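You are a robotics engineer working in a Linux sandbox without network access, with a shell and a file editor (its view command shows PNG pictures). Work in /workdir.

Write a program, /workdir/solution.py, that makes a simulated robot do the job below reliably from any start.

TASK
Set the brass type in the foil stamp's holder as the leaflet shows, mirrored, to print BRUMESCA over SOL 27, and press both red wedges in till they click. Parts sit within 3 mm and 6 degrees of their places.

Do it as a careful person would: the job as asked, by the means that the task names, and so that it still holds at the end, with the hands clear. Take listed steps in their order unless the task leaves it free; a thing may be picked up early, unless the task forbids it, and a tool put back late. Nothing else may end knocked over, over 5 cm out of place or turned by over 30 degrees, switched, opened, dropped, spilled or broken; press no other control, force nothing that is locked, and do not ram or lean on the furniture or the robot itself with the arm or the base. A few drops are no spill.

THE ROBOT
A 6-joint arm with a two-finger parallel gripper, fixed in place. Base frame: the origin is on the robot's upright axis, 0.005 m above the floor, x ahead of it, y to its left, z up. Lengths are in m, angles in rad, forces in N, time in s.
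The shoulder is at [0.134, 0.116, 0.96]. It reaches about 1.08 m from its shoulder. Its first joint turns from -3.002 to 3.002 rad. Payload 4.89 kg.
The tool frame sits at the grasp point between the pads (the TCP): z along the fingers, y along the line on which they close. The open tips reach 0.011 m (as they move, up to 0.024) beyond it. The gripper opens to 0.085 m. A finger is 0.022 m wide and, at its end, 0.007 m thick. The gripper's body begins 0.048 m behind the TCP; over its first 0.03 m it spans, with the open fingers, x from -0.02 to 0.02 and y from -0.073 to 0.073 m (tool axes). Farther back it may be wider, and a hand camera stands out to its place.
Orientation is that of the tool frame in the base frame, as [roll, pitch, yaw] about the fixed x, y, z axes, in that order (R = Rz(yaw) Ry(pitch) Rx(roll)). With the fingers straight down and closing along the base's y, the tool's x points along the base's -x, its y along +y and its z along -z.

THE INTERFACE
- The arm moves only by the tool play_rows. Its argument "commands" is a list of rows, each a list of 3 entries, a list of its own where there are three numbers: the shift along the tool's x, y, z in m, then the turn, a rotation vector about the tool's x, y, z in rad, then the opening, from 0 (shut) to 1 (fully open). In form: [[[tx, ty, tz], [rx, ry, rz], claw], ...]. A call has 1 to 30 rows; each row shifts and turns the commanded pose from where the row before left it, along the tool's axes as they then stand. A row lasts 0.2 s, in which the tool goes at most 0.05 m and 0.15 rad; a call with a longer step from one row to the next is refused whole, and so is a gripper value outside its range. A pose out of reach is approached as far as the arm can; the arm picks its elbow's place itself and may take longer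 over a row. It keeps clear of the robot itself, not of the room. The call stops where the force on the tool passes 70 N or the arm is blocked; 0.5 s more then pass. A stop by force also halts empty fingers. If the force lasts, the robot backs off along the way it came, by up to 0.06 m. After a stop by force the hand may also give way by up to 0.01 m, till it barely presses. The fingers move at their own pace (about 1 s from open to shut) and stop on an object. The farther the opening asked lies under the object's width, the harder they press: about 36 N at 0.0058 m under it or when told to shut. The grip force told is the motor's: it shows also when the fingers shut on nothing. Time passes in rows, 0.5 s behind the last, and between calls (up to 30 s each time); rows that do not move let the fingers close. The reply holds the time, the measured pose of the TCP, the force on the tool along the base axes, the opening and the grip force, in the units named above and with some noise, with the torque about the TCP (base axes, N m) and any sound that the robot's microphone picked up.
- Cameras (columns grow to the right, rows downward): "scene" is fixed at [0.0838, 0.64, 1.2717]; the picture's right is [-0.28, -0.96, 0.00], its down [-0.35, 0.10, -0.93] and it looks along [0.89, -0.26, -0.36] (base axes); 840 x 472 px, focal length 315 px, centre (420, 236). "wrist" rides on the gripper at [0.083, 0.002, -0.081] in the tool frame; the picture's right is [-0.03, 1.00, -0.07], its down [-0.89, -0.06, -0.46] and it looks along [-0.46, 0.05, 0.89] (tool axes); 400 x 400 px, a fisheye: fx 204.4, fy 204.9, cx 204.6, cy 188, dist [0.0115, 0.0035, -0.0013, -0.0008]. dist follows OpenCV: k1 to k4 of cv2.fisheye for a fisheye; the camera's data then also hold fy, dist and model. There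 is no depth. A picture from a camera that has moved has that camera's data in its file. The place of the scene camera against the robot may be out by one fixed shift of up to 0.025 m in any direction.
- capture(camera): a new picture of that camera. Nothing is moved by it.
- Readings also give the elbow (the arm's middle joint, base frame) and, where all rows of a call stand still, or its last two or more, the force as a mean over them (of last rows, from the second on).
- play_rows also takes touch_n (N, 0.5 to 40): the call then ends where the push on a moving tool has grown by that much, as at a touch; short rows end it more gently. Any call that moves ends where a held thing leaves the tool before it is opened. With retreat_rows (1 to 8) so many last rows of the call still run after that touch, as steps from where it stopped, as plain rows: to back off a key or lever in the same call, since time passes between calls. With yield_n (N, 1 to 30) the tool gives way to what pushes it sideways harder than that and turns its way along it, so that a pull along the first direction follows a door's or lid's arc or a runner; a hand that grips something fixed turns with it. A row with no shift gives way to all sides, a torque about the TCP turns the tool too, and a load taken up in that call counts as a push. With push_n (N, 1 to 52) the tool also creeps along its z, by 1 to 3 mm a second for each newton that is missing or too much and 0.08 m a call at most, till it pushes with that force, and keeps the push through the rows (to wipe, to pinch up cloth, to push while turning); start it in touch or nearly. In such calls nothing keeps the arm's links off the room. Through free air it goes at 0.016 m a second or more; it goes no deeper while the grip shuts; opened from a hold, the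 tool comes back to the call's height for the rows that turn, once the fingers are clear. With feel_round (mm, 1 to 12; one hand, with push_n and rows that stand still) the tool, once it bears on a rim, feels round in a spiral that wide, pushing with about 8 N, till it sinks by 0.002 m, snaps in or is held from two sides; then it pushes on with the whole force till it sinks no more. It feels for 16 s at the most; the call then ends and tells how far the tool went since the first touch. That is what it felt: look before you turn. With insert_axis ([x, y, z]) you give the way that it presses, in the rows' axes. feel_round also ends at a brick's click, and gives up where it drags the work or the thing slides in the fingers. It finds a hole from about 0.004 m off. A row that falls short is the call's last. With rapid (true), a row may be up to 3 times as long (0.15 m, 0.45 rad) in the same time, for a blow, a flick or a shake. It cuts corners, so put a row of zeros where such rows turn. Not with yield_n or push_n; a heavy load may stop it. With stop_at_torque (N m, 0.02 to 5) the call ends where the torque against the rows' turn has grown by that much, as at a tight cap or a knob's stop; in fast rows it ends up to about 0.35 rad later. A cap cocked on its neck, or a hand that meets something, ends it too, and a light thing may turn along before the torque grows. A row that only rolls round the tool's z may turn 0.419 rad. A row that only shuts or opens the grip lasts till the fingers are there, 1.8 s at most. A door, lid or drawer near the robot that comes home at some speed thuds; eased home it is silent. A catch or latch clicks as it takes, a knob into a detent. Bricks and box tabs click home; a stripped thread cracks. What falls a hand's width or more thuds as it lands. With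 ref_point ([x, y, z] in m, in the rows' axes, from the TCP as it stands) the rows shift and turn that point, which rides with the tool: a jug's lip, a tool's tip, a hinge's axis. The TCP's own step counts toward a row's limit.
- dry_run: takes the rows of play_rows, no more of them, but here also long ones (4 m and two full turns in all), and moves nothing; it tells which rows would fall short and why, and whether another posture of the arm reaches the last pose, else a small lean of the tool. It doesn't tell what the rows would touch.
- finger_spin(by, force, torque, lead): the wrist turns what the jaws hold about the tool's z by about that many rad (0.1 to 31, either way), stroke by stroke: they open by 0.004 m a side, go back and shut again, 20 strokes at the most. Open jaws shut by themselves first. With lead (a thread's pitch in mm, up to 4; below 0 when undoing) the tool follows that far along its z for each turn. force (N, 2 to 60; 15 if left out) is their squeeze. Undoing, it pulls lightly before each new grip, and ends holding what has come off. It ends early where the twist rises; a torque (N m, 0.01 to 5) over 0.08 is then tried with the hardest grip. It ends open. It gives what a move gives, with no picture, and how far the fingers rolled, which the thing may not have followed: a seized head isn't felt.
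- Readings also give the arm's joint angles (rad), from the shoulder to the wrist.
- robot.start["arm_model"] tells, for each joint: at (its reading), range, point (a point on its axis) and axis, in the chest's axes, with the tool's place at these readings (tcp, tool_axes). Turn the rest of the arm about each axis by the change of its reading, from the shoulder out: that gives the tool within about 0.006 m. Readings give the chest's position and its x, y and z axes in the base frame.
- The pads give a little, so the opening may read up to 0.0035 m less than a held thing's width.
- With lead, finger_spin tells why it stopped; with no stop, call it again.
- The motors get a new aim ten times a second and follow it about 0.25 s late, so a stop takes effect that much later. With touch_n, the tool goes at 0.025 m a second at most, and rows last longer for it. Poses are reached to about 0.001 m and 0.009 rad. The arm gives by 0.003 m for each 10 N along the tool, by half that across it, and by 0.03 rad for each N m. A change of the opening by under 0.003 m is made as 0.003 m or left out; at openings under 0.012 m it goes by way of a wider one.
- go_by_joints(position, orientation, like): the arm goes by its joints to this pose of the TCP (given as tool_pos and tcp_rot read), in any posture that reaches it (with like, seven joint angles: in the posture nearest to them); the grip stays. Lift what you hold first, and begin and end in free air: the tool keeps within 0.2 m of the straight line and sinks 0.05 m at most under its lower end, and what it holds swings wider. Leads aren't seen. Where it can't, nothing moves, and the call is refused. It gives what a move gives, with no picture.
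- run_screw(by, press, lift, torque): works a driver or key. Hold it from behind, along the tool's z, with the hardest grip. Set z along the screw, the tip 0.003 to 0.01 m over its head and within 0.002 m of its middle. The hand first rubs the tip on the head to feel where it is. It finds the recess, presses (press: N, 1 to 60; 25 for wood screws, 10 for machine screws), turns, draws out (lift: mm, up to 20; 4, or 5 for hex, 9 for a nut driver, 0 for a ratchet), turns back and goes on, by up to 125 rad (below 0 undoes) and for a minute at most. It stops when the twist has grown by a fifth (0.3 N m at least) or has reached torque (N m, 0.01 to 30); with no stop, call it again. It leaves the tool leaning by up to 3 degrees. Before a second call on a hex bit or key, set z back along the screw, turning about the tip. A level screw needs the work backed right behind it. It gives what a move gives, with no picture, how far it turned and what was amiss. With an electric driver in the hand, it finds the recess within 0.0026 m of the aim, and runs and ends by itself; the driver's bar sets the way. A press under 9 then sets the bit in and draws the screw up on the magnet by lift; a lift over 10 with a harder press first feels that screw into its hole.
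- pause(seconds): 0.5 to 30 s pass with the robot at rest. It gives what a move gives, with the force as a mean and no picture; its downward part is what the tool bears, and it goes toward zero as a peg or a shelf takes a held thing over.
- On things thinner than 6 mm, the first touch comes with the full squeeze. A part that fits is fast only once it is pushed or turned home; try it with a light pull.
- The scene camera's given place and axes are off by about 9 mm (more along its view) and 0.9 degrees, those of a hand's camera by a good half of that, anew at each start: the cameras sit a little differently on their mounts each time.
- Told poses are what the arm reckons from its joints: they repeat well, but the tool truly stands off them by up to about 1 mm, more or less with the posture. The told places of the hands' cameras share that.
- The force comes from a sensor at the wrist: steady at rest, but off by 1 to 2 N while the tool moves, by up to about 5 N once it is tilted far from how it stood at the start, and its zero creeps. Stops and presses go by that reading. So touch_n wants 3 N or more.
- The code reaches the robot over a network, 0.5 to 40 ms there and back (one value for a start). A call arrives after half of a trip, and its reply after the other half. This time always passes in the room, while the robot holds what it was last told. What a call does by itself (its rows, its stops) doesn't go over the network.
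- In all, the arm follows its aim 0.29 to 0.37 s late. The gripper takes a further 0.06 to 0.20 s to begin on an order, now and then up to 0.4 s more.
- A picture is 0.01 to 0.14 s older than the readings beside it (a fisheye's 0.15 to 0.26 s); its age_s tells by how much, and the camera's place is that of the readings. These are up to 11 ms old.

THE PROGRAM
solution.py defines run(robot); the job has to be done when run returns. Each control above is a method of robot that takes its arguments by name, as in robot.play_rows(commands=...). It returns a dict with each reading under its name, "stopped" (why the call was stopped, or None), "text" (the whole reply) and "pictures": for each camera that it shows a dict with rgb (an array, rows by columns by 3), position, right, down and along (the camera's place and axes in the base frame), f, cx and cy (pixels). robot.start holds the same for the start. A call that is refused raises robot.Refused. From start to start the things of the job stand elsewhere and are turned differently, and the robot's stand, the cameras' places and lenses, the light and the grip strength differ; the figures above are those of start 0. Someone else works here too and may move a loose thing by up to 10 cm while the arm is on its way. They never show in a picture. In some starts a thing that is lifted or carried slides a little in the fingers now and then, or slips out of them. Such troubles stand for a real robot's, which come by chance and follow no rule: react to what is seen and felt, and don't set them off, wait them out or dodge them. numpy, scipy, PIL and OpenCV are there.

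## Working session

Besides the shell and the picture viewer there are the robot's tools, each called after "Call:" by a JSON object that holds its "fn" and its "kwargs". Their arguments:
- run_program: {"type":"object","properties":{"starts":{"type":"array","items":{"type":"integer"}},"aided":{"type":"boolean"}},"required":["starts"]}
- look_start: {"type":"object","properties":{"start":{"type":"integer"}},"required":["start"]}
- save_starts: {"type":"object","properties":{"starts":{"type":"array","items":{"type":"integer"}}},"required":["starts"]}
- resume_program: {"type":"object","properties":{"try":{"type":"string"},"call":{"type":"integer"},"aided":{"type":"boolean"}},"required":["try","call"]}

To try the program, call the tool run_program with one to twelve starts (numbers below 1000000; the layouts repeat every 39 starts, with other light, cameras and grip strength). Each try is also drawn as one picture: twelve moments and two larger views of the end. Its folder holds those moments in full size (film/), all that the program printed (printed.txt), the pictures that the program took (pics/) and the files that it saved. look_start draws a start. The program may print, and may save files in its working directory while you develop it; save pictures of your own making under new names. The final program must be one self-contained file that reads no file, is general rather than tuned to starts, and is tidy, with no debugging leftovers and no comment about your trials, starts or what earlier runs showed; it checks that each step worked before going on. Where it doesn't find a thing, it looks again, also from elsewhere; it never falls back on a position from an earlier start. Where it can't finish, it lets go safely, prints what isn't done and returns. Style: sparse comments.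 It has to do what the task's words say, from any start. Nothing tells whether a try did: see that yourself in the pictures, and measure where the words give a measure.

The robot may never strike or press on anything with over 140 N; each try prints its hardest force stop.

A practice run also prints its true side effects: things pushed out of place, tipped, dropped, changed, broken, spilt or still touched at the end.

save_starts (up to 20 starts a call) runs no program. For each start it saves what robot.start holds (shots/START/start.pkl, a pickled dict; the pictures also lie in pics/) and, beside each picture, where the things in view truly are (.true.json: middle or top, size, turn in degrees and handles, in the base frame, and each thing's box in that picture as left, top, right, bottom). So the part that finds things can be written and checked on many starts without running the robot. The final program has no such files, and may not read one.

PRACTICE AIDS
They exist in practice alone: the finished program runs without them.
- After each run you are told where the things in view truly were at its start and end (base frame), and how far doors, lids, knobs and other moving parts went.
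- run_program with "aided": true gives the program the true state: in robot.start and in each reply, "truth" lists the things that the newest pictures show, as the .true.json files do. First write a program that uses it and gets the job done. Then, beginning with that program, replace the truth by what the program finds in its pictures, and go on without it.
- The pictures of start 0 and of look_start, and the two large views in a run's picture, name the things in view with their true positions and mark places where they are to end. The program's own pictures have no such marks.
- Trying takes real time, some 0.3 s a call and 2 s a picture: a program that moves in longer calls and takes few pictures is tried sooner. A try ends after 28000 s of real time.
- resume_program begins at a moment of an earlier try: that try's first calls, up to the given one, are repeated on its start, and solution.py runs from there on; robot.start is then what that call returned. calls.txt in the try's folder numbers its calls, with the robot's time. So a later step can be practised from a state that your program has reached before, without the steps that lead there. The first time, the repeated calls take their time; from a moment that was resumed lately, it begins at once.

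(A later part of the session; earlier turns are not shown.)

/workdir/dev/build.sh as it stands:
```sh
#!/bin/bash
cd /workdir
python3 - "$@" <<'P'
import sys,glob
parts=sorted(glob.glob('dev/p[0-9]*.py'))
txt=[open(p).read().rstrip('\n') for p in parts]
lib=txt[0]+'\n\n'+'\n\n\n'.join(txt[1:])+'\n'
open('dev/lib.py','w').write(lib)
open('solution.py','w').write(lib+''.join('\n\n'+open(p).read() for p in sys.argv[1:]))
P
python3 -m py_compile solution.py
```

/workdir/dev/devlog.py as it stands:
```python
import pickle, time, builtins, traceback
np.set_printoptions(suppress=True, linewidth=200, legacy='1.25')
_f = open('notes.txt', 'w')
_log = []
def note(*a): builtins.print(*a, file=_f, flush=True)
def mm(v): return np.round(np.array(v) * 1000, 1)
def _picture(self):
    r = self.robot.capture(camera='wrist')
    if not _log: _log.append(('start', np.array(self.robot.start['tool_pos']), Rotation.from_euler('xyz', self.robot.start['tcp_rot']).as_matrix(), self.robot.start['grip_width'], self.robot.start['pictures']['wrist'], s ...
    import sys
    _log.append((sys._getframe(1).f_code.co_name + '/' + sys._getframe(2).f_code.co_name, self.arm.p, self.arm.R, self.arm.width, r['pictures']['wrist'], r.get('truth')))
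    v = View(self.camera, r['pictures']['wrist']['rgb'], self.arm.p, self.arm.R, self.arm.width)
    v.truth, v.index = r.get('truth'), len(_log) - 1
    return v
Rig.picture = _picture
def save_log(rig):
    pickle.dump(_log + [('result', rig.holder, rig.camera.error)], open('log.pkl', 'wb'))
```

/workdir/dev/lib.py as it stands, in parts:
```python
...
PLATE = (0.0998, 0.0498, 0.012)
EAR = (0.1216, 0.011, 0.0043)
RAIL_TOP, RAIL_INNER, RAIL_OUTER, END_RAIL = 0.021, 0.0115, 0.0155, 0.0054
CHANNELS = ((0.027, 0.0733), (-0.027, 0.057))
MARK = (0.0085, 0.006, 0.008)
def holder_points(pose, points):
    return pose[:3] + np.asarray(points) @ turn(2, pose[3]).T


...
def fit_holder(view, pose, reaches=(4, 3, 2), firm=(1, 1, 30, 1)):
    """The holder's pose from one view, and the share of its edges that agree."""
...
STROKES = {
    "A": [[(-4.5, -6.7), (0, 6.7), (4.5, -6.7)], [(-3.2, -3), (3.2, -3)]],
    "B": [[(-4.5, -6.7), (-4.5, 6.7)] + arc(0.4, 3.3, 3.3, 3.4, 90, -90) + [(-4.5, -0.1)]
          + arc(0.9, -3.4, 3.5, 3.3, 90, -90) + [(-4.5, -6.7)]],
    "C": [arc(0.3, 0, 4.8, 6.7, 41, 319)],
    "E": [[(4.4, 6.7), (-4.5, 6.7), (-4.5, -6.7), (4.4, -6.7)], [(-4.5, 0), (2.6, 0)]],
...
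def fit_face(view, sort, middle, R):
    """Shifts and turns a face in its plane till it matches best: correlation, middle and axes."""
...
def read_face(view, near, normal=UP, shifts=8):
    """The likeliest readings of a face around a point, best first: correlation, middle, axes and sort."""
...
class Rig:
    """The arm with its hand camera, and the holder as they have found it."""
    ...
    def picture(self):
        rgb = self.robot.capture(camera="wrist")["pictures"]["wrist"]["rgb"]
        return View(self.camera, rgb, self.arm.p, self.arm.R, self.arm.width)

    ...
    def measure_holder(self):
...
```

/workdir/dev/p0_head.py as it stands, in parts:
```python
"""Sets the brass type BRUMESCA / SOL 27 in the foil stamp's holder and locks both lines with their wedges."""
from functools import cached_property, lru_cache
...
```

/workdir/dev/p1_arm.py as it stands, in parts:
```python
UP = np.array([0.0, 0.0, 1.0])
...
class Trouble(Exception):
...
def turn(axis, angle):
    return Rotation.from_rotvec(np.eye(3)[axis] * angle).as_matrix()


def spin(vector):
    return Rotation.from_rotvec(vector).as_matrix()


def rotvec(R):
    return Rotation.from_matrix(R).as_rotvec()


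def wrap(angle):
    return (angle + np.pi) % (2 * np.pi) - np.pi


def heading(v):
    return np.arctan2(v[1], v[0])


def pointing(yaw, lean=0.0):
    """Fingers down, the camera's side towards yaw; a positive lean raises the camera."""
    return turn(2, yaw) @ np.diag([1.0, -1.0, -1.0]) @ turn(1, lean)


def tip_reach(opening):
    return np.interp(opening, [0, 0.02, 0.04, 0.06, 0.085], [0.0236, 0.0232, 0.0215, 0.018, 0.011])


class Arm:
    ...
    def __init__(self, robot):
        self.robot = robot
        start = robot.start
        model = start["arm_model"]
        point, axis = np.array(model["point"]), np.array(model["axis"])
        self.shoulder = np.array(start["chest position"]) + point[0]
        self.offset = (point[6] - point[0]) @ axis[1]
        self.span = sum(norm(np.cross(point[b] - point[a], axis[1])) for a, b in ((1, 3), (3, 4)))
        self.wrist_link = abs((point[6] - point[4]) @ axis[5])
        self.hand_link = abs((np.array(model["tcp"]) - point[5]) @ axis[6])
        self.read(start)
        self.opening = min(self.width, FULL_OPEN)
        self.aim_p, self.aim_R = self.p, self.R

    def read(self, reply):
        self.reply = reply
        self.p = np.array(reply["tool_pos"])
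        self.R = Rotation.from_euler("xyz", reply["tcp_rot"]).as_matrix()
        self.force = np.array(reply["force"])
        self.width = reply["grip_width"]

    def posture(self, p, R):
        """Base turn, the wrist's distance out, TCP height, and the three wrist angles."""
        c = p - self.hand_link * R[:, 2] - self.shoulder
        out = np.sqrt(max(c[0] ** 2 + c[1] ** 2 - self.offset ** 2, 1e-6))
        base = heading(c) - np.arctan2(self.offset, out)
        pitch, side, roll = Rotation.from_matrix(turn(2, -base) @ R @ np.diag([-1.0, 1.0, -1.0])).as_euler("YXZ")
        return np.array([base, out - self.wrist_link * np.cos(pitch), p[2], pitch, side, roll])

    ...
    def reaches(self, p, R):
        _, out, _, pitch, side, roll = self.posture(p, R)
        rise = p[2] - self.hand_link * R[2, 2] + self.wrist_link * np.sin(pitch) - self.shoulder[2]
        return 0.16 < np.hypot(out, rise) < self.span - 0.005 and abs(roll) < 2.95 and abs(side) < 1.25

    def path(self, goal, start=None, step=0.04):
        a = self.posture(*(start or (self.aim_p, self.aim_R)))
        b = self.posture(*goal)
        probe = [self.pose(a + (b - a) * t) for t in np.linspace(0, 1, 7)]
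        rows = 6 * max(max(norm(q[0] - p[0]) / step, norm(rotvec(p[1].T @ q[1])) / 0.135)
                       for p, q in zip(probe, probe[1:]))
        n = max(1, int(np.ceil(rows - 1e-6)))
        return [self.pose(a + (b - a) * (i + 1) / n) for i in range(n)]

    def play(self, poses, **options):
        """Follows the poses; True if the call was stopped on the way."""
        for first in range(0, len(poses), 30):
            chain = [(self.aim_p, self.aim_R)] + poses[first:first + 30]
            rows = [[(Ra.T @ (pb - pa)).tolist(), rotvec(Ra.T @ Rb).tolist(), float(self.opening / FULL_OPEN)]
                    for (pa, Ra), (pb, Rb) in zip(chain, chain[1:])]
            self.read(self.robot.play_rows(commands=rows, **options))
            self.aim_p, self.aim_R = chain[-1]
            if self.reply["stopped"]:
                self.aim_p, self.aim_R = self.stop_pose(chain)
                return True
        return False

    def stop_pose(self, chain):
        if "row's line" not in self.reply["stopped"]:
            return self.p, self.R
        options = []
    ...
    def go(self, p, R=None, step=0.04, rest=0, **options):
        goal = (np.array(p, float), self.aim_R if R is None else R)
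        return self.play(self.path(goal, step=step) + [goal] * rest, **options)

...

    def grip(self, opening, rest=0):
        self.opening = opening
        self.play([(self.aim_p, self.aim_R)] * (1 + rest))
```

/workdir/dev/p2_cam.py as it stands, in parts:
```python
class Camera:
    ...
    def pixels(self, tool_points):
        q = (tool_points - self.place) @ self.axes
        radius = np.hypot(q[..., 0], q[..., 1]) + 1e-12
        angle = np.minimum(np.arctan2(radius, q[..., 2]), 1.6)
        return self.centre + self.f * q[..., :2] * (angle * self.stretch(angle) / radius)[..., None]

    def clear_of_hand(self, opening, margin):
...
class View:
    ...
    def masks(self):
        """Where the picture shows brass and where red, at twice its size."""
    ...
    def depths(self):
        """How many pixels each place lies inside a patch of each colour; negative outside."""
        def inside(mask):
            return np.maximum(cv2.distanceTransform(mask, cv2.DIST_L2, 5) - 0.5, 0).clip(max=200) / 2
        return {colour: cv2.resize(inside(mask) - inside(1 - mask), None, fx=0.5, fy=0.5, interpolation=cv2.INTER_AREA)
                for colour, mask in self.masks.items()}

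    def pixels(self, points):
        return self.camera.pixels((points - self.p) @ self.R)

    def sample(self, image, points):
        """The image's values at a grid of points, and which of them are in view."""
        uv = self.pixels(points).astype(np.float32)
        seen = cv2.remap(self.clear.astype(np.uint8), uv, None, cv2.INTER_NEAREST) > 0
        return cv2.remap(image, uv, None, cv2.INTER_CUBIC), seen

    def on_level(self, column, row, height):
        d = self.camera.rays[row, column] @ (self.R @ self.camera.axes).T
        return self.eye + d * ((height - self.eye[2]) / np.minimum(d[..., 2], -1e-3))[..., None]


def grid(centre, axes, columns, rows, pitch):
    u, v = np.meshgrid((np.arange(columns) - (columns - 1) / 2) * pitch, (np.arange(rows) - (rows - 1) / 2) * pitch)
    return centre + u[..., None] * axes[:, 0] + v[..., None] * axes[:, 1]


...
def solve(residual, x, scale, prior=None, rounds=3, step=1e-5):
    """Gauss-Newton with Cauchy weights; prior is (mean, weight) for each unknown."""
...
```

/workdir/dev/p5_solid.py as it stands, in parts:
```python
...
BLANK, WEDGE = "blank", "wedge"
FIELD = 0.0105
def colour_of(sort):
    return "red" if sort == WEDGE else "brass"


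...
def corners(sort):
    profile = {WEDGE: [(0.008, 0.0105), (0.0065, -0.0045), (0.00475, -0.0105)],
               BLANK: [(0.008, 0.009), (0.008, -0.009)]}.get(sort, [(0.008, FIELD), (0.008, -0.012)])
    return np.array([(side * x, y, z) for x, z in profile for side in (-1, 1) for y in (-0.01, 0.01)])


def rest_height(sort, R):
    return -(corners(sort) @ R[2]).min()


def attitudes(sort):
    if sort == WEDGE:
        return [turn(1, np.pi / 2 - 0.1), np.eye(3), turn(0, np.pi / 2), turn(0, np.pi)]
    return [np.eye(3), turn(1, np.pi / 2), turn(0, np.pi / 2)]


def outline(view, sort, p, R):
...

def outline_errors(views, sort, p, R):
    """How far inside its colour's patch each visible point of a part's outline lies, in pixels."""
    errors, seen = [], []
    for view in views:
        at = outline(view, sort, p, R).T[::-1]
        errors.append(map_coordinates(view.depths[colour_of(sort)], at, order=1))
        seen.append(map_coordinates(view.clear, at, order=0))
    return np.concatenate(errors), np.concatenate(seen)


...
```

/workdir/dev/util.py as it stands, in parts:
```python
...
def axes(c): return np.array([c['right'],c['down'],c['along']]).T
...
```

View /workdir/view/a.png

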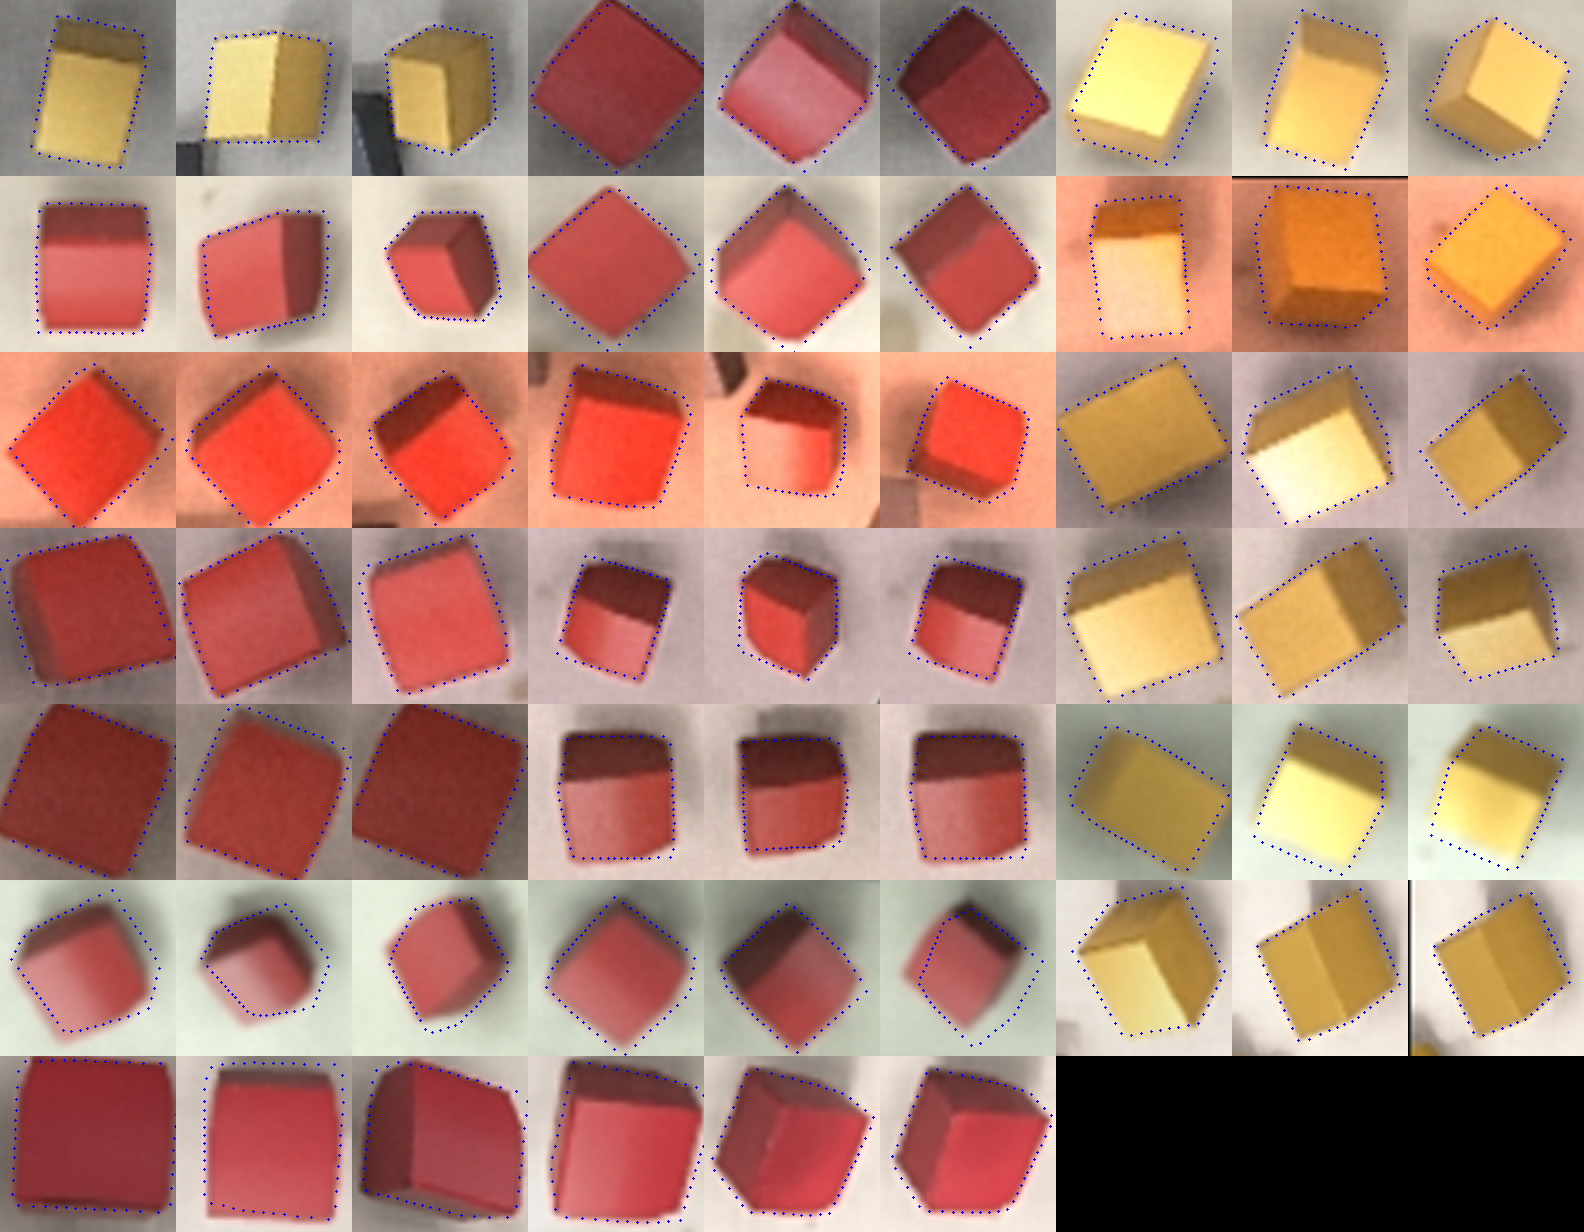

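```bash
cd /workdir && python3 - <<'E'
s=open('dev/p5_solid.py').read()
a=s.index('def outline_errors')
s=s[:a]+'''def outline_errors(view, sort, p, R):
    """How far inside its colour's patch each point of a part's outline lies, in pixels, and which are in view."""
    at = outline(view, sort, p, R).T[::-1]
    return map_coordinates(view.depths[colour_of(sort)], at, order=1), map_coordinates(view.clear, at, order=0)


def fit_solid(views, sort, p, R, axis=UP):
    """Turns a part about an axis and shifts it, level and for each view alone, onto its outlines."""
    seen = [outline_errors(view, sort, p, R)[1] for view in views]
    if min(s.sum() for s in seen) < 14:
        return np.inf, p, R

    def residual(x):
        turned = spin(axis * 100 * x[0]) @ R
        return np.concatenate([outline_errors(view, sort, p + [*shift, 0], turned)[0][s]
                               for view, shift, s in zip(views, x[2:].reshape(-1, 2), seen)]) - 200 * x[1]

    x = np.zeros(2 + 2 * len(views))
    for scale, rounds in ((3.0, 3), (0.7, 2)):
        x = solve(residual, x, scale, (x * (np.arange(len(x)) != 1), np.full(len(x), 1000.0)), rounds, 1e-4)
    misfit = float(np.mean(np.minimum(abs(residual(x)), 2.5)))
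    return misfit, p + [*x[2:].reshape(-1, 2).mean(axis=0), 0], spin(axis * 100 * x[0]) @ R


def find_solid(views, sort, near, ground):
    """The ways in which a part may be resting near a point, best first: misfit in pixels, middle and axes."""
    def fit(attitude, yaw):
        p = np.array([*near[:2], ground + rest_height(sort, attitude)])
        return fit_solid(views, sort, p, turn(2, yaw) @ attitude)

    _, near, R = min((fit(attitudes(sort)[0], yaw) for yaw in np.arange(6) * np.pi / 6), key=lambda f: f[0])
    quarters = heading(R[:, 1]) + np.arange(4) * np.pi / 2
    return sorted((fit(attitude, yaw) for attitude, yaw in product(attitudes(sort), quarters)), key=lambda f: f[0])
'''
open('dev/p5_solid.py','w').write(s)

s=open('dev/p1_arm.py').read()
s=s.replace('''    def path(self, goal, start=None, step=0.04):''','''    def links(self, p, R):
        """Points along the wrist and the forearm."""
        base, _, _, pitch, _, _ = self.posture(p, R)
        outer = p - self.hand_link * R[:, 2]
        inner = outer - self.wrist_link * (turn(2, base) @ turn(1, pitch))[:, 0]
        forearm = inner - self.offset * turn(2, base)[:, 1]
        return np.array([outer, inner, (inner + forearm) / 2, forearm, 0.85 * forearm + 0.15 * self.shoulder])

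    def path(self, goal, start=None, step=0.04):''')
s=s.replace('''                return True
        return False
''','''                return True
            if "push_n" in options or norm(self.p - self.aim_p) > 0.005 or norm(rotvec(self.R.T @ self.aim_R)) > 0.04:
                self.aim_p, self.aim_R = self.p, self.R
                return True
        return False
''').replace("True if the call was stopped on the way.","True if the arm was stopped or fell short.")
s=s.replace('''        self.read(start)
''','''        self.clicks = 0
        self.read(start)
''').replace('''        self.width = reply["grip_width"]
''','''        self.width = reply["grip_width"]
        self.clicks += "click" in str(reply.get("sound", ""))
''')
s=s.replace('''    def grip(self, opening, rest=0):''','''    def reach(self, p, R=None, **options):
        """Goes to a pose nearby, allowing for how far the tool now stands off its aim."""
        self.aim_p = self.aim_p + 0.7 * (self.p - self.aim_p)
        self.aim_R = self.aim_R @ spin(0.3 * rotvec(self.aim_R.T @ self.R))
        return self.go(p, R, **options)

    def grip(self, opening, rest=0):''')
open('dev/p1_arm.py','w').write(s)
E
cat > dev/p7_bench.py <<'E'
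LEAFLET = (0.21, 0.1275, 0.33, 0.265, 0.47)
EQUIPMENT = ((0.385, 0.08, -1), (1, 1, 0.15))
WORK_AREA = ((-0.5, -0.235), (0.5, 0.33))
CARRY = 0.085


class Part:
    """A patch of brass or red on the bench; sort and axes are known once it has been inspected."""

    def __init__(self, colour, p, view=None, sort=None, R=None):
        self.colour, self.p, self.view, self.sort, self.R = colour, p, view, sort, R
        self.readings = None
        self.inspections = 0


def box_distance(q, low, high):
    return outside(np.maximum(low - q, q - high))


def outside(excess):
    return norm(np.maximum(excess, 0), axis=-1) + np.minimum(excess.max(axis=-1), 0)


def leaflet_distance(q):
    half, front, back, top, lean = LEAFLET
    x, y, z = q.T
    return outside(np.column_stack([abs(x) - half, (front - y) * np.cos(lean) + z * np.sin(lean), y - back, z - top]))


@lru_cache(maxsize=None)
def hand_balls(opening):
    """Balls (middle and radius, in the tool frame) that cover the fingers, the gripper's body and the camera."""
    half, tip = opening / 2, tip_reach(opening)
    balls = [(0, 0, -0.09, 0.043), (0, 0, -0.13, 0.048), (0, 0, -0.18, 0.05), (0.08, 0, -0.09, 0.036)]
    for side in (-1, 1):
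        balls += [(0, side * (half + 0.02), -0.032, 0.022), (0, side * 0.049, -0.066, 0.026)]
        for x, back, y in product(np.linspace(-0.011, 0.011, 4), (0, 0.012, 0.025, 0.038), (0, 1)):
            balls.append((x, side * (half + y * (0.007 + 0.16 * back)), tip - back, 0))
    return np.array(balls)


def coarseness(view, p):
    d = view.eye - p
    return norm(d) ** 2 / max(d[2], 1e-3)


class Bench:
    """What lies where around the holder, and how much room that leaves for the arm."""

    def __init__(self, arm, holder):
        self.arm, self.holder = arm, holder
        self.level, self.axes = holder[2], turn(2, holder[3])
        self.loose, self.set = [], []

    def local(self, points):
        return (points - self.holder[:3]) @ self.axes

    def point(self, x, y, z):
        return holder_points(self.holder, [x, y, z])

    def holder_distance(self, q):
        boxes = [((-x, -y, -1), (x, y, z)) for x, y, z in (PLATE, (*EAR[:2], 0.009))]
        boxes += [((-half - END_RAIL, y - RAIL_OUTER, -1), (half + END_RAIL, y + RAIL_OUTER, RAIL_TOP)) for y, half in CHANNELS]
        boxes += [self.local(part.p) + np.outer([-1, 1], [0.008, 0.01, 0.012]) for part in self.set]
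        boxes = np.array(boxes)
        return box_distance(q[:, None], boxes[:, 0], boxes[:, 1]).min(axis=1)

    def parts_distance(self, q, but):
        others = self.local(np.array([part.p for part in self.loose if part is not but] + [-UP]))
        d = q[:, None] - others
        return outside(np.dstack([norm(d[..., :2], axis=2) - 0.013, d[..., 2] - 0.012])).min(axis=1)

    def gap(self, p, R, opening, but=None):
        """The least room around the arm at a pose; -1 out of reach."""
        if not self.arm.reaches(p, R):
            return -1.0
        balls = hand_balls(round(opening, 3))
        links = self.arm.links(p, R)
        q = self.local(np.vstack([p + balls[:, :3] @ R.T, links]))
        room = np.min([q[:, 2], leaflet_distance(q), box_distance(q, *np.array(EQUIPMENT)), self.holder_distance(q),
                       self.parts_distance(q, but)], axis=0)
        return float(np.min(room - np.append(balls[:, 3], [0.06] * len(links))))

    def route(self, goal, but=None):
        """Poses from where the arm is to a goal, drawn back and up as far as the way needs."""
        arm = self.arm
        ends = [(arm.aim_p, arm.aim_R), goal]
        opening = max(arm.opening, arm.width)
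        wanted = min(0.006, *(self.gap(*end, opening, but) - 0.001 for end in ends))
        routes = []
        for back, up in ((0, 0), (0.02, 0.02), (0.06, 0.02), (0.12, 0.04), (0.06, 0.1), (0.2, 0.08), (0.15, 0.2)):
            stops = [arm.pose(arm.posture(*end) + [0, -back, up, 0, 0, 0]) for end in ends if up]
            stops = [ends[0], *stops, goal]
            poses = [pose for a, b in zip(stops, stops[1:]) for pose in arm.path(b, a)]
            routes.append((min(self.gap(*pose, opening, but) for pose in poses), poses))
            if routes[-1][0] >= max(wanted, 0):
                break
        room, poses = max(routes, key=lambda route: route[0])
        if room < -0.004:
            raise Trouble("there is no free way for the arm")
        return poses

    def vantage(self, target, offset):
        """A pose that has the camera near target + offset with the target in plain view, or None."""
        arm, options = self.arm, []
        home = (arm.shoulder - target) * [1, 1, 0]
        roll = arm.posture(arm.aim_p, arm.aim_R)[5]
        for nearer, higher, lean, yaw in product((0, 0.025, 0.05, 0.09), (0, 0.02, 0.05), (0, 0.3, 0.55, -0.25),
                                                 np.append(np.linspace(-2.9, 2.9, 15), roll)):
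            R = pointing(arm.posture(target, pointing(0))[0] + np.pi + yaw, lean)
            eye = target + offset + nearer * home / norm(home) + higher * UP
            cost = 30 * nearer + 20 * higher + abs(lean) + 0.12 * abs(yaw - roll) + 0.05 * abs(yaw)
            options.append((cost, eye, R))
        return [option[1:] for option in sorted(options, key=lambda option: option[0])]

    def free_spots(self, part):
        """Places on the bench with room to take a part anew, best first."""
        q = grid(np.array([-0.04, -0.06, 0.01]), np.eye(3), 34, 13, 0.015).reshape(-1, 3)
        spots = holder_points(self.holder, q * [1, 1, 0])
        room = np.minimum(self.holder_distance(q), self.parts_distance(q, part))
        out = norm((spots - self.arm.shoulder)[:, :2], axis=1)
        cost = norm(spots - part.p, axis=1) + 1.3 * norm(q, axis=1) - 15 * np.minimum(room, 0.05)
        chosen = []
        for i in np.argsort(cost):
            if room[i] > 0.03 and 0.48 < out[i] < 0.86 and all(norm(spots[i] - s) > 0.04 for s in chosen):
                chosen.append(spots[i])
        return chosen[:12]

    def shows(self, view, p):
        q = self.local(p)
        if coarseness(view, p) > 0.55 or np.any(q[:2] < WORK_AREA[0]) or np.any(q[:2] > WORK_AREA[1]):
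            return False
        hidden = leaflet_distance(np.linspace(q, self.local(view.eye), 25)).min() < 0.004
        return not hidden and view.sample(view.grey, grid(p, np.eye(3), 5, 5, 0.007))[1].all()

    def patches(self, view, colour):
        """The middles of the patches of a colour that may be loose parts."""
        mask = view.masks[colour].copy()
        known = [(part.sort, part.p, part.R) for part in self.set]
        if colour == "red":
            known += [(BLANK, self.point(MARK[0] - half, y, 0.004), self.axes) for y, half in CHANNELS]
        for sort, p, R in known:
            if coarseness(view, p) < 1.0:
                polygon = np.int32(2 * outline(view, sort, p, R) + 1)
                cv2.polylines(cv2.fillPoly(mask, [polygon], 0), [polygon], True, 0, 14)
        count, labels, stats, _ = cv2.connectedComponentsWithStats(mask)
        for label in np.flatnonzero((stats[:, 4] > 60) & (stats[:, 4] < 30000) & (np.arange(count) > 0)):
            uv = np.argwhere(labels == label)[:, ::-1].astype(np.float32) / 2
            pixel = norm(view.on_level(*uv.mean(axis=0).astype(int), self.level + 0.012) - view.eye) / view.camera.f[0]
            if not 0.5e-4 < len(uv) * pixel ** 2 / 4 < 25e-4:
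                continue
            along = uv @ np.linalg.eigh(np.cov(uv.T))[1][:, 1]
            for piece in np.array_split(uv[np.argsort(along)], max(1, int(np.ptp(along) * pixel / 0.021))):
                p = view.on_level(*np.int32(cv2.minEnclosingCircle(piece)[0]), self.level + 0.012)
                if self.shows(view, p):
                    yield p

    def update(self, view):
        def shown(part):
            return self.shows(view, part.p)

        def present(part):
            return view.sample(view.depths[part.colour], part.p[None, None])[0][0, 0] > -0.9 / norm(view.eye - part.p)

        self.loose = [part for part in self.loose if not shown(part) or present(part)]
        for colour in ("brass", "red"):
            for p in self.patches(view, colour):
                twins = [part for part in self.loose if part.colour == colour and norm((part.p - p)[:2]) < 0.015]
                if not twins:
                    self.loose.append(Part(colour, p, view))
                elif twins[0].sort is None and coarseness(view, p) < 0.9 * coarseness(twins[0].view, p):
                    twins[0].p, twins[0].view, twins[0].readings = p, view, None
                    self.loose = [part for part in self.loose if part not in twins[1:]]
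E
cat > dev/p8_plan.py <<'E'
ROOM = 0.003
SLACK = 0.011
SET_BACK = 0.0055


class Grasp:
    def __init__(self, tip, R, width, skew=0.0):
        self.p, self.R, self.width, self.skew = tip - tip_reach(width) * R[:, 2], R, width, skew
        self.opening = width + SLACK + 0.02 * abs(skew)


def above(bench, p):
    return np.array([p[0], p[1], max(bench.level + CARRY, p[2] + 0.03)])


def room_for(bench, p, R, opening, part):
    room = bench.gap(p, R, opening, part)
    return room if room < -0.01 else min(room, bench.gap(above(bench, p), R, opening, part))


def setting_grasp(bench, part):
    """An upright grasp that leaves free the side which will meet the line, or None."""
    if part.R[2, 2] < 0.97:
        return None
    foot = part.p - rest_height(part.sort, part.R) * UP
    options = []
    for flip, side, height in product((0, np.pi) if part.sort in ("S", "O", BLANK, WEDGE) else (0,), (0, np.pi),
                                      (0.0115,) if part.sort == BLANK else (0.0125, 0.0155)):
        yaw = heading(part.R[:, 0]) + flip
        grasp = Grasp(foot + turn(2, yaw) @ [-SET_BACK, 0, height], pointing(yaw + side), 0.02)
        room = room_for(bench, grasp.p, grasp.R, grasp.opening, part)
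        if room >= ROOM:
            cost = 100 * height - 200 * min(room, 0.008) + 0.1 * abs(bench.arm.posture(grasp.p, grasp.R)[5])
            options.append((cost, grasp, yaw))
    if not options:
        return None
    _, grasp, yaw = min(options, key=lambda option: option[0])
    part.R = turn(2, yaw)
    return grasp


def moving_grasps(part):
    """Grasps across a part's level axes with the turn about each that stands it up, plainest first."""
    foot = part.p - rest_height(part.sort, part.R) * UP
    top = np.ptp(corners(part.sort) @ part.R[2])
    options = []
    for axis, side in product(np.argsort(abs(part.R[2]))[:2], (-1, 1)):
        if abs(part.R[2, axis]) > 0.35:
            continue
        yaw, width = heading(part.R[:, axis]) + side * np.pi / 2, np.ptp(corners(part.sort)[:, axis])
        tilt = np.arctan2(part.R[:, 2] @ turn(2, yaw)[:, 0], part.R[2, 2])
        turns = [] if axis == 2 else [(0, tilt)] if abs(tilt) < 1.7 else [(0, tilt - np.sign(tilt) * np.pi / 2)]
        if axis == 2 or abs(tilt) > 0.8:
            turns.append((6 + 2 * (axis == 2), 0))
        for (detour, swing), skew, lean, along, lift in product(
                turns, (0, -0.2, 0.2, -0.4, 0.4), (0, -0.3, -0.48, -0.58, 0.3, 0.5, 0.65, 0.8, 0.9, 1.0),
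                np.linspace(-0.008, 0.008, 9), (0, 0.004, 0.007)):
            height = max(0.008, 0.0035 + 0.011 * abs(np.sin(lean))) + lift
            if -0.6 < lean + swing < 1.12 and height < top - 0.0025:
                cost = detour + abs(lean) + 3 * abs(skew) + 100 * abs(along - 0.006 * np.sin(lean)) + 150 * lift
                options.append((cost, (yaw + skew, lean, along, height), width, skew, swing))
    for _, (yaw, lean, along, height), width, skew, swing in sorted(options, key=lambda option: option[0]):
        yield Grasp(foot + turn(2, yaw) @ [along, 0, height], pointing(yaw, lean), width, skew), swing


def hold_of(part, grasp):
    """A part's middle and axes in the tool frame once the fingers have squared it up."""
    return (part.p - grasp.p) @ grasp.R, grasp.R.T @ turn(2, grasp.skew) @ part.R


def landing(bench, part, hold, R, opening, spots):
    """The tool's pose that stands a held part on one of the spots, tilted like R; or None."""
    height = rest_height(part.sort, R @ hold[1]) - (R @ hold[0])[2]
    balls = hand_balls(round(opening, 3))
    if np.min(height + balls[:, :3] @ R[2] - balls[:, 3]) < ROOM:
        return None
    for spot in spots:
        options = []
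        for yaw in np.arange(16) * np.pi / 8:
            turned = turn(2, yaw) @ R
            p = spot - (turned @ hold[0]) * [1, 1, 0] + height * UP
            room = room_for(bench, p, turned, opening, part)
            if room >= ROOM:
                pitch, _, roll = bench.arm.posture(p, turned)[3:]
                options.append((0.3 * abs(wrap(yaw)) + 0.2 * abs(roll) + abs(pitch), (p, turned)))
        if options:
            return min(options, key=lambda option: option[0])[1]
    return None


def plan_move(bench, part):
    """A grasp and the tool's pose at a free spot that together bring a part nearer to being set."""
    spots = bench.free_spots(part)
    for least in (ROOM, 0.0, -0.003):
        for grasp, swing in moving_grasps(part):
            if room_for(bench, grasp.p, grasp.R, grasp.opening, part) >= least:
                goal = landing(bench, part, hold_of(part, grasp), grasp.R @ turn(1, swing), grasp.opening, spots)
                if goal:
                    return grasp, goal
    raise Trouble("the hand cannot get at it")
E
cat > dev/p9_job.py <<'E'
LINES = ([*"BRUMESCA", WEDGE], [*"SOL", BLANK, *"27", WEDGE])
PITCH = 0.0162
SLUG = "slug"


class Setter:
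    def __init__(self, rig):
        self.rig, self.arm = rig, rig.arm
        self.bench = Bench(rig.arm, rig.holder)
        self.held = None

    def travel(self, p, R, rest=0):
        poses = self.bench.route((p, R), self.held)
        if self.arm.play(poses + poses[-1:] * rest):
            raise Trouble("the arm did not get there")

    def look(self, p, R):
        self.travel(p, R, rest=2)
        view = self.rig.picture()
        if not self.held:
            self.bench.update(view)
        return view

    def look_at(self, target, offset):
        camera = self.rig.camera
        clear = camera.clear_of_hand(self.arm.opening, 0.003)
        around = grid(target, np.eye(3), 3, 3, 0.022).reshape(-1, 3)
        for eye, R in self.bench.vantage(target, offset):
            p = eye - R @ camera.place
            if (map_coordinates(clear, camera.pixels((around - p) @ R).T[::-1], order=0).all()
                    and p[2] > self.bench.level + 0.055 and self.bench.gap(p, R, self.arm.opening) > 0.008):
                return self.look(p, R)
        return None

    def survey(self, y):
        self.arm.opening = 0.04
        for x in (0.28, 0.1, -0.1, -0.3):
            self.look_at(self.bench.point(x, y + 0.06, 0), self.bench.axes @ [0, -0.06, 0.22])

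    def likeness(self, part, sort):
        if part.sort or sort == WEDGE:
            return float(part.sort == sort) + 0.5 * (part.sort is None) - 0.1 * norm(self.bench.local(part.p))
        if part.readings is None:
            part.readings = read_face(part.view, part.p + FIELD * UP, shifts=10)
        best = part.readings[0][0]
        if sort == BLANK:
            return 1.2 - best
        return max([2 * r[0] - best for r in part.readings if r[3] == sort] + [0.9 - best])

    def inspect(self, part):
        """Looks at a part from close by and finds its sort and pose."""
        part.inspections += 1
        part.sort = None
        self.arm.opening = 0.04
        view = self.look_at(part.p, 0.125 * UP)
        if view is None or part not in self.bench.loose:
            return
        if part.colour == "brass":
            score, middle, R, sort = read_face(view, np.array([*part.p[:2], self.bench.level + 0.012 + FIELD]), shifts=10)[0]
            if score > 0.8:
                part.sort, part.p, part.R = sort, middle - FIELD * UP, R
                return
        sorts = [WEDGE] if part.colour == "red" else [BLANK, SLUG]
        views = [view]
        _, p, R = find_solid(views, sorts[0], part.p, self.bench.level)[0]
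        for axis in np.argsort(abs(R[2]))[:2]:
            side = R[:, axis] * [1, 1, 0]
            side *= np.sign(side @ (self.arm.shoulder - p))
            views.append(self.look_at(p, 0.11 * side + 0.11 * UP))
        fits = [(*find_solid([v for v in views if v], sort, p, self.bench.level)[0], sort) for sort in sorts]
        misfit, p, R, sort = min(fits, key=lambda fit: fit[0])
        if misfit < 0.8:
            part.sort, part.p, part.R = sort, p, R

    def find(self, sort):
        for y in (-0.1, 0.04, -0.18, None):
            tried = []
            while True:
                parts = [part for part in self.bench.loose if part.colour == colour_of(sort) and part not in tried]
                if not parts:
                    break
                part = max(parts, key=lambda part: self.likeness(part, sort))
                if self.likeness(part, sort) < 0.15 and y == -0.1:
                    break
                tried.append(part)
                self.inspect(part)
                if part.sort == sort:
                    return part
            if y is not None:
                self.survey(y)
        raise Trouble("it is not to be seen")

    def track(self, view, sort, p, R, axis=UP):
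        """Where a known part is in a view, given about where it should be; None if it is not there."""
        if sort in STROKES:
            score, middle, R = fit_face(view, sort, p + FIELD * R[:, 2], R)
            return (middle - FIELD * R[:, 2], R) if score > 0.6 else None
        misfit, p, R = fit_solid([view], sort, p, R, axis)
        return (p, R) if misfit < 1.3 else None

    def take(self, part, grasp):
        arm = self.arm
        arm.opening = grasp.opening
        view = self.look(above(self.bench, grasp.p), grasp.R)
        pose = self.track(view, part.sort, part.p, part.R)
        if pose is None or norm(pose[0] - part.p) > 0.004:
            raise Trouble("it is no longer where it was seen")
        goal = grasp.p + 0.6 * (pose[0] - part.p)
        if arm.reach(goal, grasp.R, step=0.004, touch_n=6):
            raise Trouble("the fingers met something on the way down")
        self.hold = hold_of(part, grasp)
        self.hold = self.hold[0] + (goal - arm.p) @ grasp.R * [1, 0, 1], self.hold[1]
        arm.grip(max(grasp.width - 0.007, 0), rest=1)
        if not -0.0035 < arm.width - grasp.width < 0.002:
            arm.grip(grasp.opening)
            raise Trouble("the fingers did not close on it squarely")
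        self.held = part
        if arm.go(above(self.bench, arm.aim_p), step=0.015):
            raise Trouble("it did not lift")

    def release(self, slack):
        arm, part = self.arm, self.held
        part.p, part.R = arm.p + arm.R @ self.hold[0], arm.R @ self.hold[1]
        arm.grip(arm.width + slack, rest=1)
        self.held = None
        arm.go(above(self.bench, arm.aim_p), step=0.015)

    def put_down(self, p, R):
        self.look(above(self.bench, p), R)
        if not self.arm.reach(p + 0.006 * UP, R, step=0.004, touch_n=6):
            self.arm.shift(-0.012 * UP, step=0.0015, touch_n=4)
        self.release(SLACK)

    def insert(self, x, y):
        arm, bench, part = self.arm, self.bench, self.held
        R = bench.axes @ self.hold[1].T
        place = np.array([x, y, PLATE[2] + rest_height(part.sort, np.eye(3))])
        run_in = 0.0 if part.sort == WEDGE else 0.004
        entry = place - [run_in, 0, 0]
        self.travel(above(bench, bench.point(*entry) - R @ self.hold[0]), R, rest=2)
        view = self.rig.picture()
        pose = self.track(view, part.sort, arm.p + arm.R @ self.hold[0], arm.R @ self.hold[1], arm.R[:, 1])
        holder, agreement = fit_holder(view, bench.holder, firm=(300, 300, 3e4, 100))
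        note('  in hand', None if pose is None else (mm((pose[0] - arm.p) @ arm.R - self.hold[0]), np.degrees(rotvec(self.hold[1].T @ arm.R.T @ pose[1])).round(1)), 'holder', mm((holder - bench.holder)[:3] @ bench.axes), mm(holder[3] - bench.holder[3]), round(agreement, 2))
        seat = holder_points(holder, entry) - R @ self.hold[0]
        arm.reach(seat + 0.013 * UP, R, step=0.004, touch_n=6)
        arm.reach(seat - 0.004 * UP, R, step=0.0015, touch_n=4)
        note('  seat', mm((arm.p - seat) @ bench.axes), arm.reply['stopped'] is not None)
        if run_in:
            arm.shift(0.0012 * UP)
            goal = seat + (run_in + 0.0005) * bench.axes[:, 0]
            arm.shift(bench.axes[:, 0] * ((goal - arm.p) @ bench.axes[:, 0]), step=0.0016, touch_n=4)
            note('  slid', mm((arm.p - goal) @ bench.axes), arm.reply['stopped'] is not None)
        self.release(0.008)
        bench.loose.remove(part)
        bench.set.append(part)
        view = self.look(arm.aim_p, arm.aim_R)
        pose = self.track(view, part.sort, bench.point(*place), bench.axes)
        note('  set', None if pose is None else mm(bench.local(pose[0]) - place), [(mm(bench.local(np.array(t['centre'])) - place), round(np.degrees(wrap(np.radians(t['yaw']) - holder[3]))), t['tilt']) for t in view.truth or [] if norm(bench.local(np.array(t['centre'])) - place) < 0.012])

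    def press(self, x, y):
        arm = self.arm
        arm.grip(0.0, rest=2)
        arm.reach(self.bench.point(x - SET_BACK, y, 0.027 + tip_reach(0)), step=0.002, touch_n=4)
        note('  top', mm(self.bench.local(arm.p)), arm.reply['stopped'])
        for force in (12, 25, 40, 52):
            arm.play([(arm.aim_p, arm.aim_R)] * 6, push_n=force)
            note('  push', force, mm(self.bench.local(arm.p)), arm.force, arm.reply['stopped'], [l for l in arm.reply['text'].split('\n') if 'sound' in l or 'click' in l], [k for k in arm.reply if 'sound' in k])
            if 'click' in arm.reply['text']:
                break
        arm.go(above(self.bench, arm.aim_p), step=0.015)
        note('  after', mm(arm.p - arm.aim_p), mm(self.bench.local(arm.p)))
        self.look(arm.aim_p, arm.aim_R)

    def set_part(self, sort, x, y):
        for _ in range(4):
            part = self.find(sort)
            grasp = setting_grasp(self.bench, part)
            if grasp:
                self.take(part, grasp)
                self.insert(x, y)
                return
            grasp, goal = plan_move(self.bench, part)
            note('  move', np.round(self.arm.posture(grasp.p, grasp.R), 2), np.round(self.arm.posture(*goal), 2), grasp.skew, grasp.width)
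            self.take(part, grasp)
            self.put_down(*goal)

    def work(self):
        self.survey(-0.07)
        for line, (y, _) in zip(LINES, CHANNELS):
            for i, sort in enumerate(line):
                x = ((len(line) - 1) / 2 - i) * PITCH
                note('==', sort, self.arm.reply['time_s'])
                for attempt in range(3):
                    try:
                        self.set_part(sort, x, y)
                        break
                    except Trouble as trouble:
                        note('  TROUBLE', trouble, self.arm.reply['text'].replace('\n', '; ')[:600])
                        if self.held or attempt == 2:
                            raise
                        self.arm.go(above(self.bench, self.arm.aim_p))
            self.press(x, y)
E
cat > dev/exp2.py <<'E'
_inspect = Setter.inspect
def inspect(self, part):
    _inspect(self, part)
    tr = [t for t in _log[-1][5] or [] if norm((np.array(t['centre']) - part.p)[:2]) < 0.012]
    note('  inspect #%d' % (len(_log) - 1), part.sort, mm(self.bench.local(part.p)), None if part.R is None else part.R[2].round(1), [(t['name'], mm(part.p - t['centre']), t['tilt'], None if part.R is None else round(np.degrees(wrap(heading(part.R[:, 1]) - np.pi / 2 - np.radians(t['yaw']))))) for t in tr], len(self.bench.loose))
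Setter.inspect = inspect
_fs = find_solid
def find_solid(views, sort, near, ground):
    F = _fs(views, sort, near, ground)
    if len(views) > 1: note('    solid', sort, len(views), [round(f[0], 2) for f in F[:6]])
    return F
def run(robot):
    rig = Rig(robot)
    try:
        rig.measure_holder()
        Setter(rig).work()
    except Exception:
        note(traceback.format_exc())
    finally:
        save_log(rig)
E
dev/build.sh dev/devlog.py dev/exp2.py
```

```text
(no output)
```

Call:
{"fn": "run_program", "kwargs": {"starts": [0], "aided": true}}

```text
start 0: the program ran to its end; ended at 2155 s after 1780 calls; force stops 0; side effects: none; picture: runs/010_start0/film.png
truly, at the start (base frame, m): letter b slug middle [0.659, 0.498, 0.747], turned -79.0 degrees; letter r slug middle [0.779, 0.152, 0.747], turned 126.0 degrees; letter u slug middle [0.925, 0.108, 0.747], turned 38.0 degrees; letter m slug middle [0.583, 0.739, 0.747], turned 81.0 degrees; letter e slug middle [0.707, 0.324, 0.747], turned -140.0 degrees; letter s slug middle [0.556, 0.578, 0.747], turned 165.0 degrees; letter c slug middle [0.786, 0.468, 0.747], turned 113.0 degrees; letter a slug middle [0.735, 0.193, 0.747], turned -157.0 degrees; letter s slug middle [1.069, 0.314, 0.747], turned 113.0 degrees; letter o slug middle [0.909, 0.238, 0.747], turned 138.0 degrees; letter l slug middle [0.479, 0.595, 0.747], turned -162.0 degrees; blank slug middle [1.013, 0.151, 0.744], turned -25.0 degrees; figure two slug middle [0.768, 0.293, 0.747], turned -144.0 degrees; figure seven slug middle [0.954, 0.182, 0.747], turned 100.0 degrees; locking wedge middle [0.666, 0.271, 0.743], turned -130.0 degrees; locking wedge middle [0.876, 0.281, 0.743], turned 133.0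 degrees
truly, at the end (base frame, m): letter b slug middle [0.829, 0.377, 0.759], turned -34.0 degrees; letter r slug middle [0.816, 0.386, 0.759], turned -34.0 degrees; letter u slug middle [0.801, 0.395, 0.759], turned -34.0 degrees; letter m slug middle [0.788, 0.404, 0.759], turned -34.0 degrees; letter e slug middle [0.775, 0.413, 0.759], turned -34.0 degrees; letter s slug middle [0.762, 0.422, 0.759], turned -35.0 degrees; letter c slug middle [0.748, 0.431, 0.759], turned -35.0 degrees; letter a slug middle [0.735, 0.44, 0.759], turned -35.0 degrees; letter s slug middle [0.785, 0.341, 0.759], turned -34.0 degrees; letter o slug middle [0.771, 0.351, 0.759], turned -35.0 degrees; letter l slug middle [0.758, 0.36, 0.759], turned -35.0 degrees; blank slug middle [0.745, 0.368, 0.756], turned 146.0 degrees; figure two slug middle [0.731, 0.377, 0.759], turned -35.0 degrees; figure seven slug middle [0.718, 0.387, 0.759], turned -35.0 degrees; locking wedge middle [0.721, 0.449, 0.758], turned -35.0 degrees; locking wedge middle [0.704, 0.396, 0.758], turned -35.0 degrees
```

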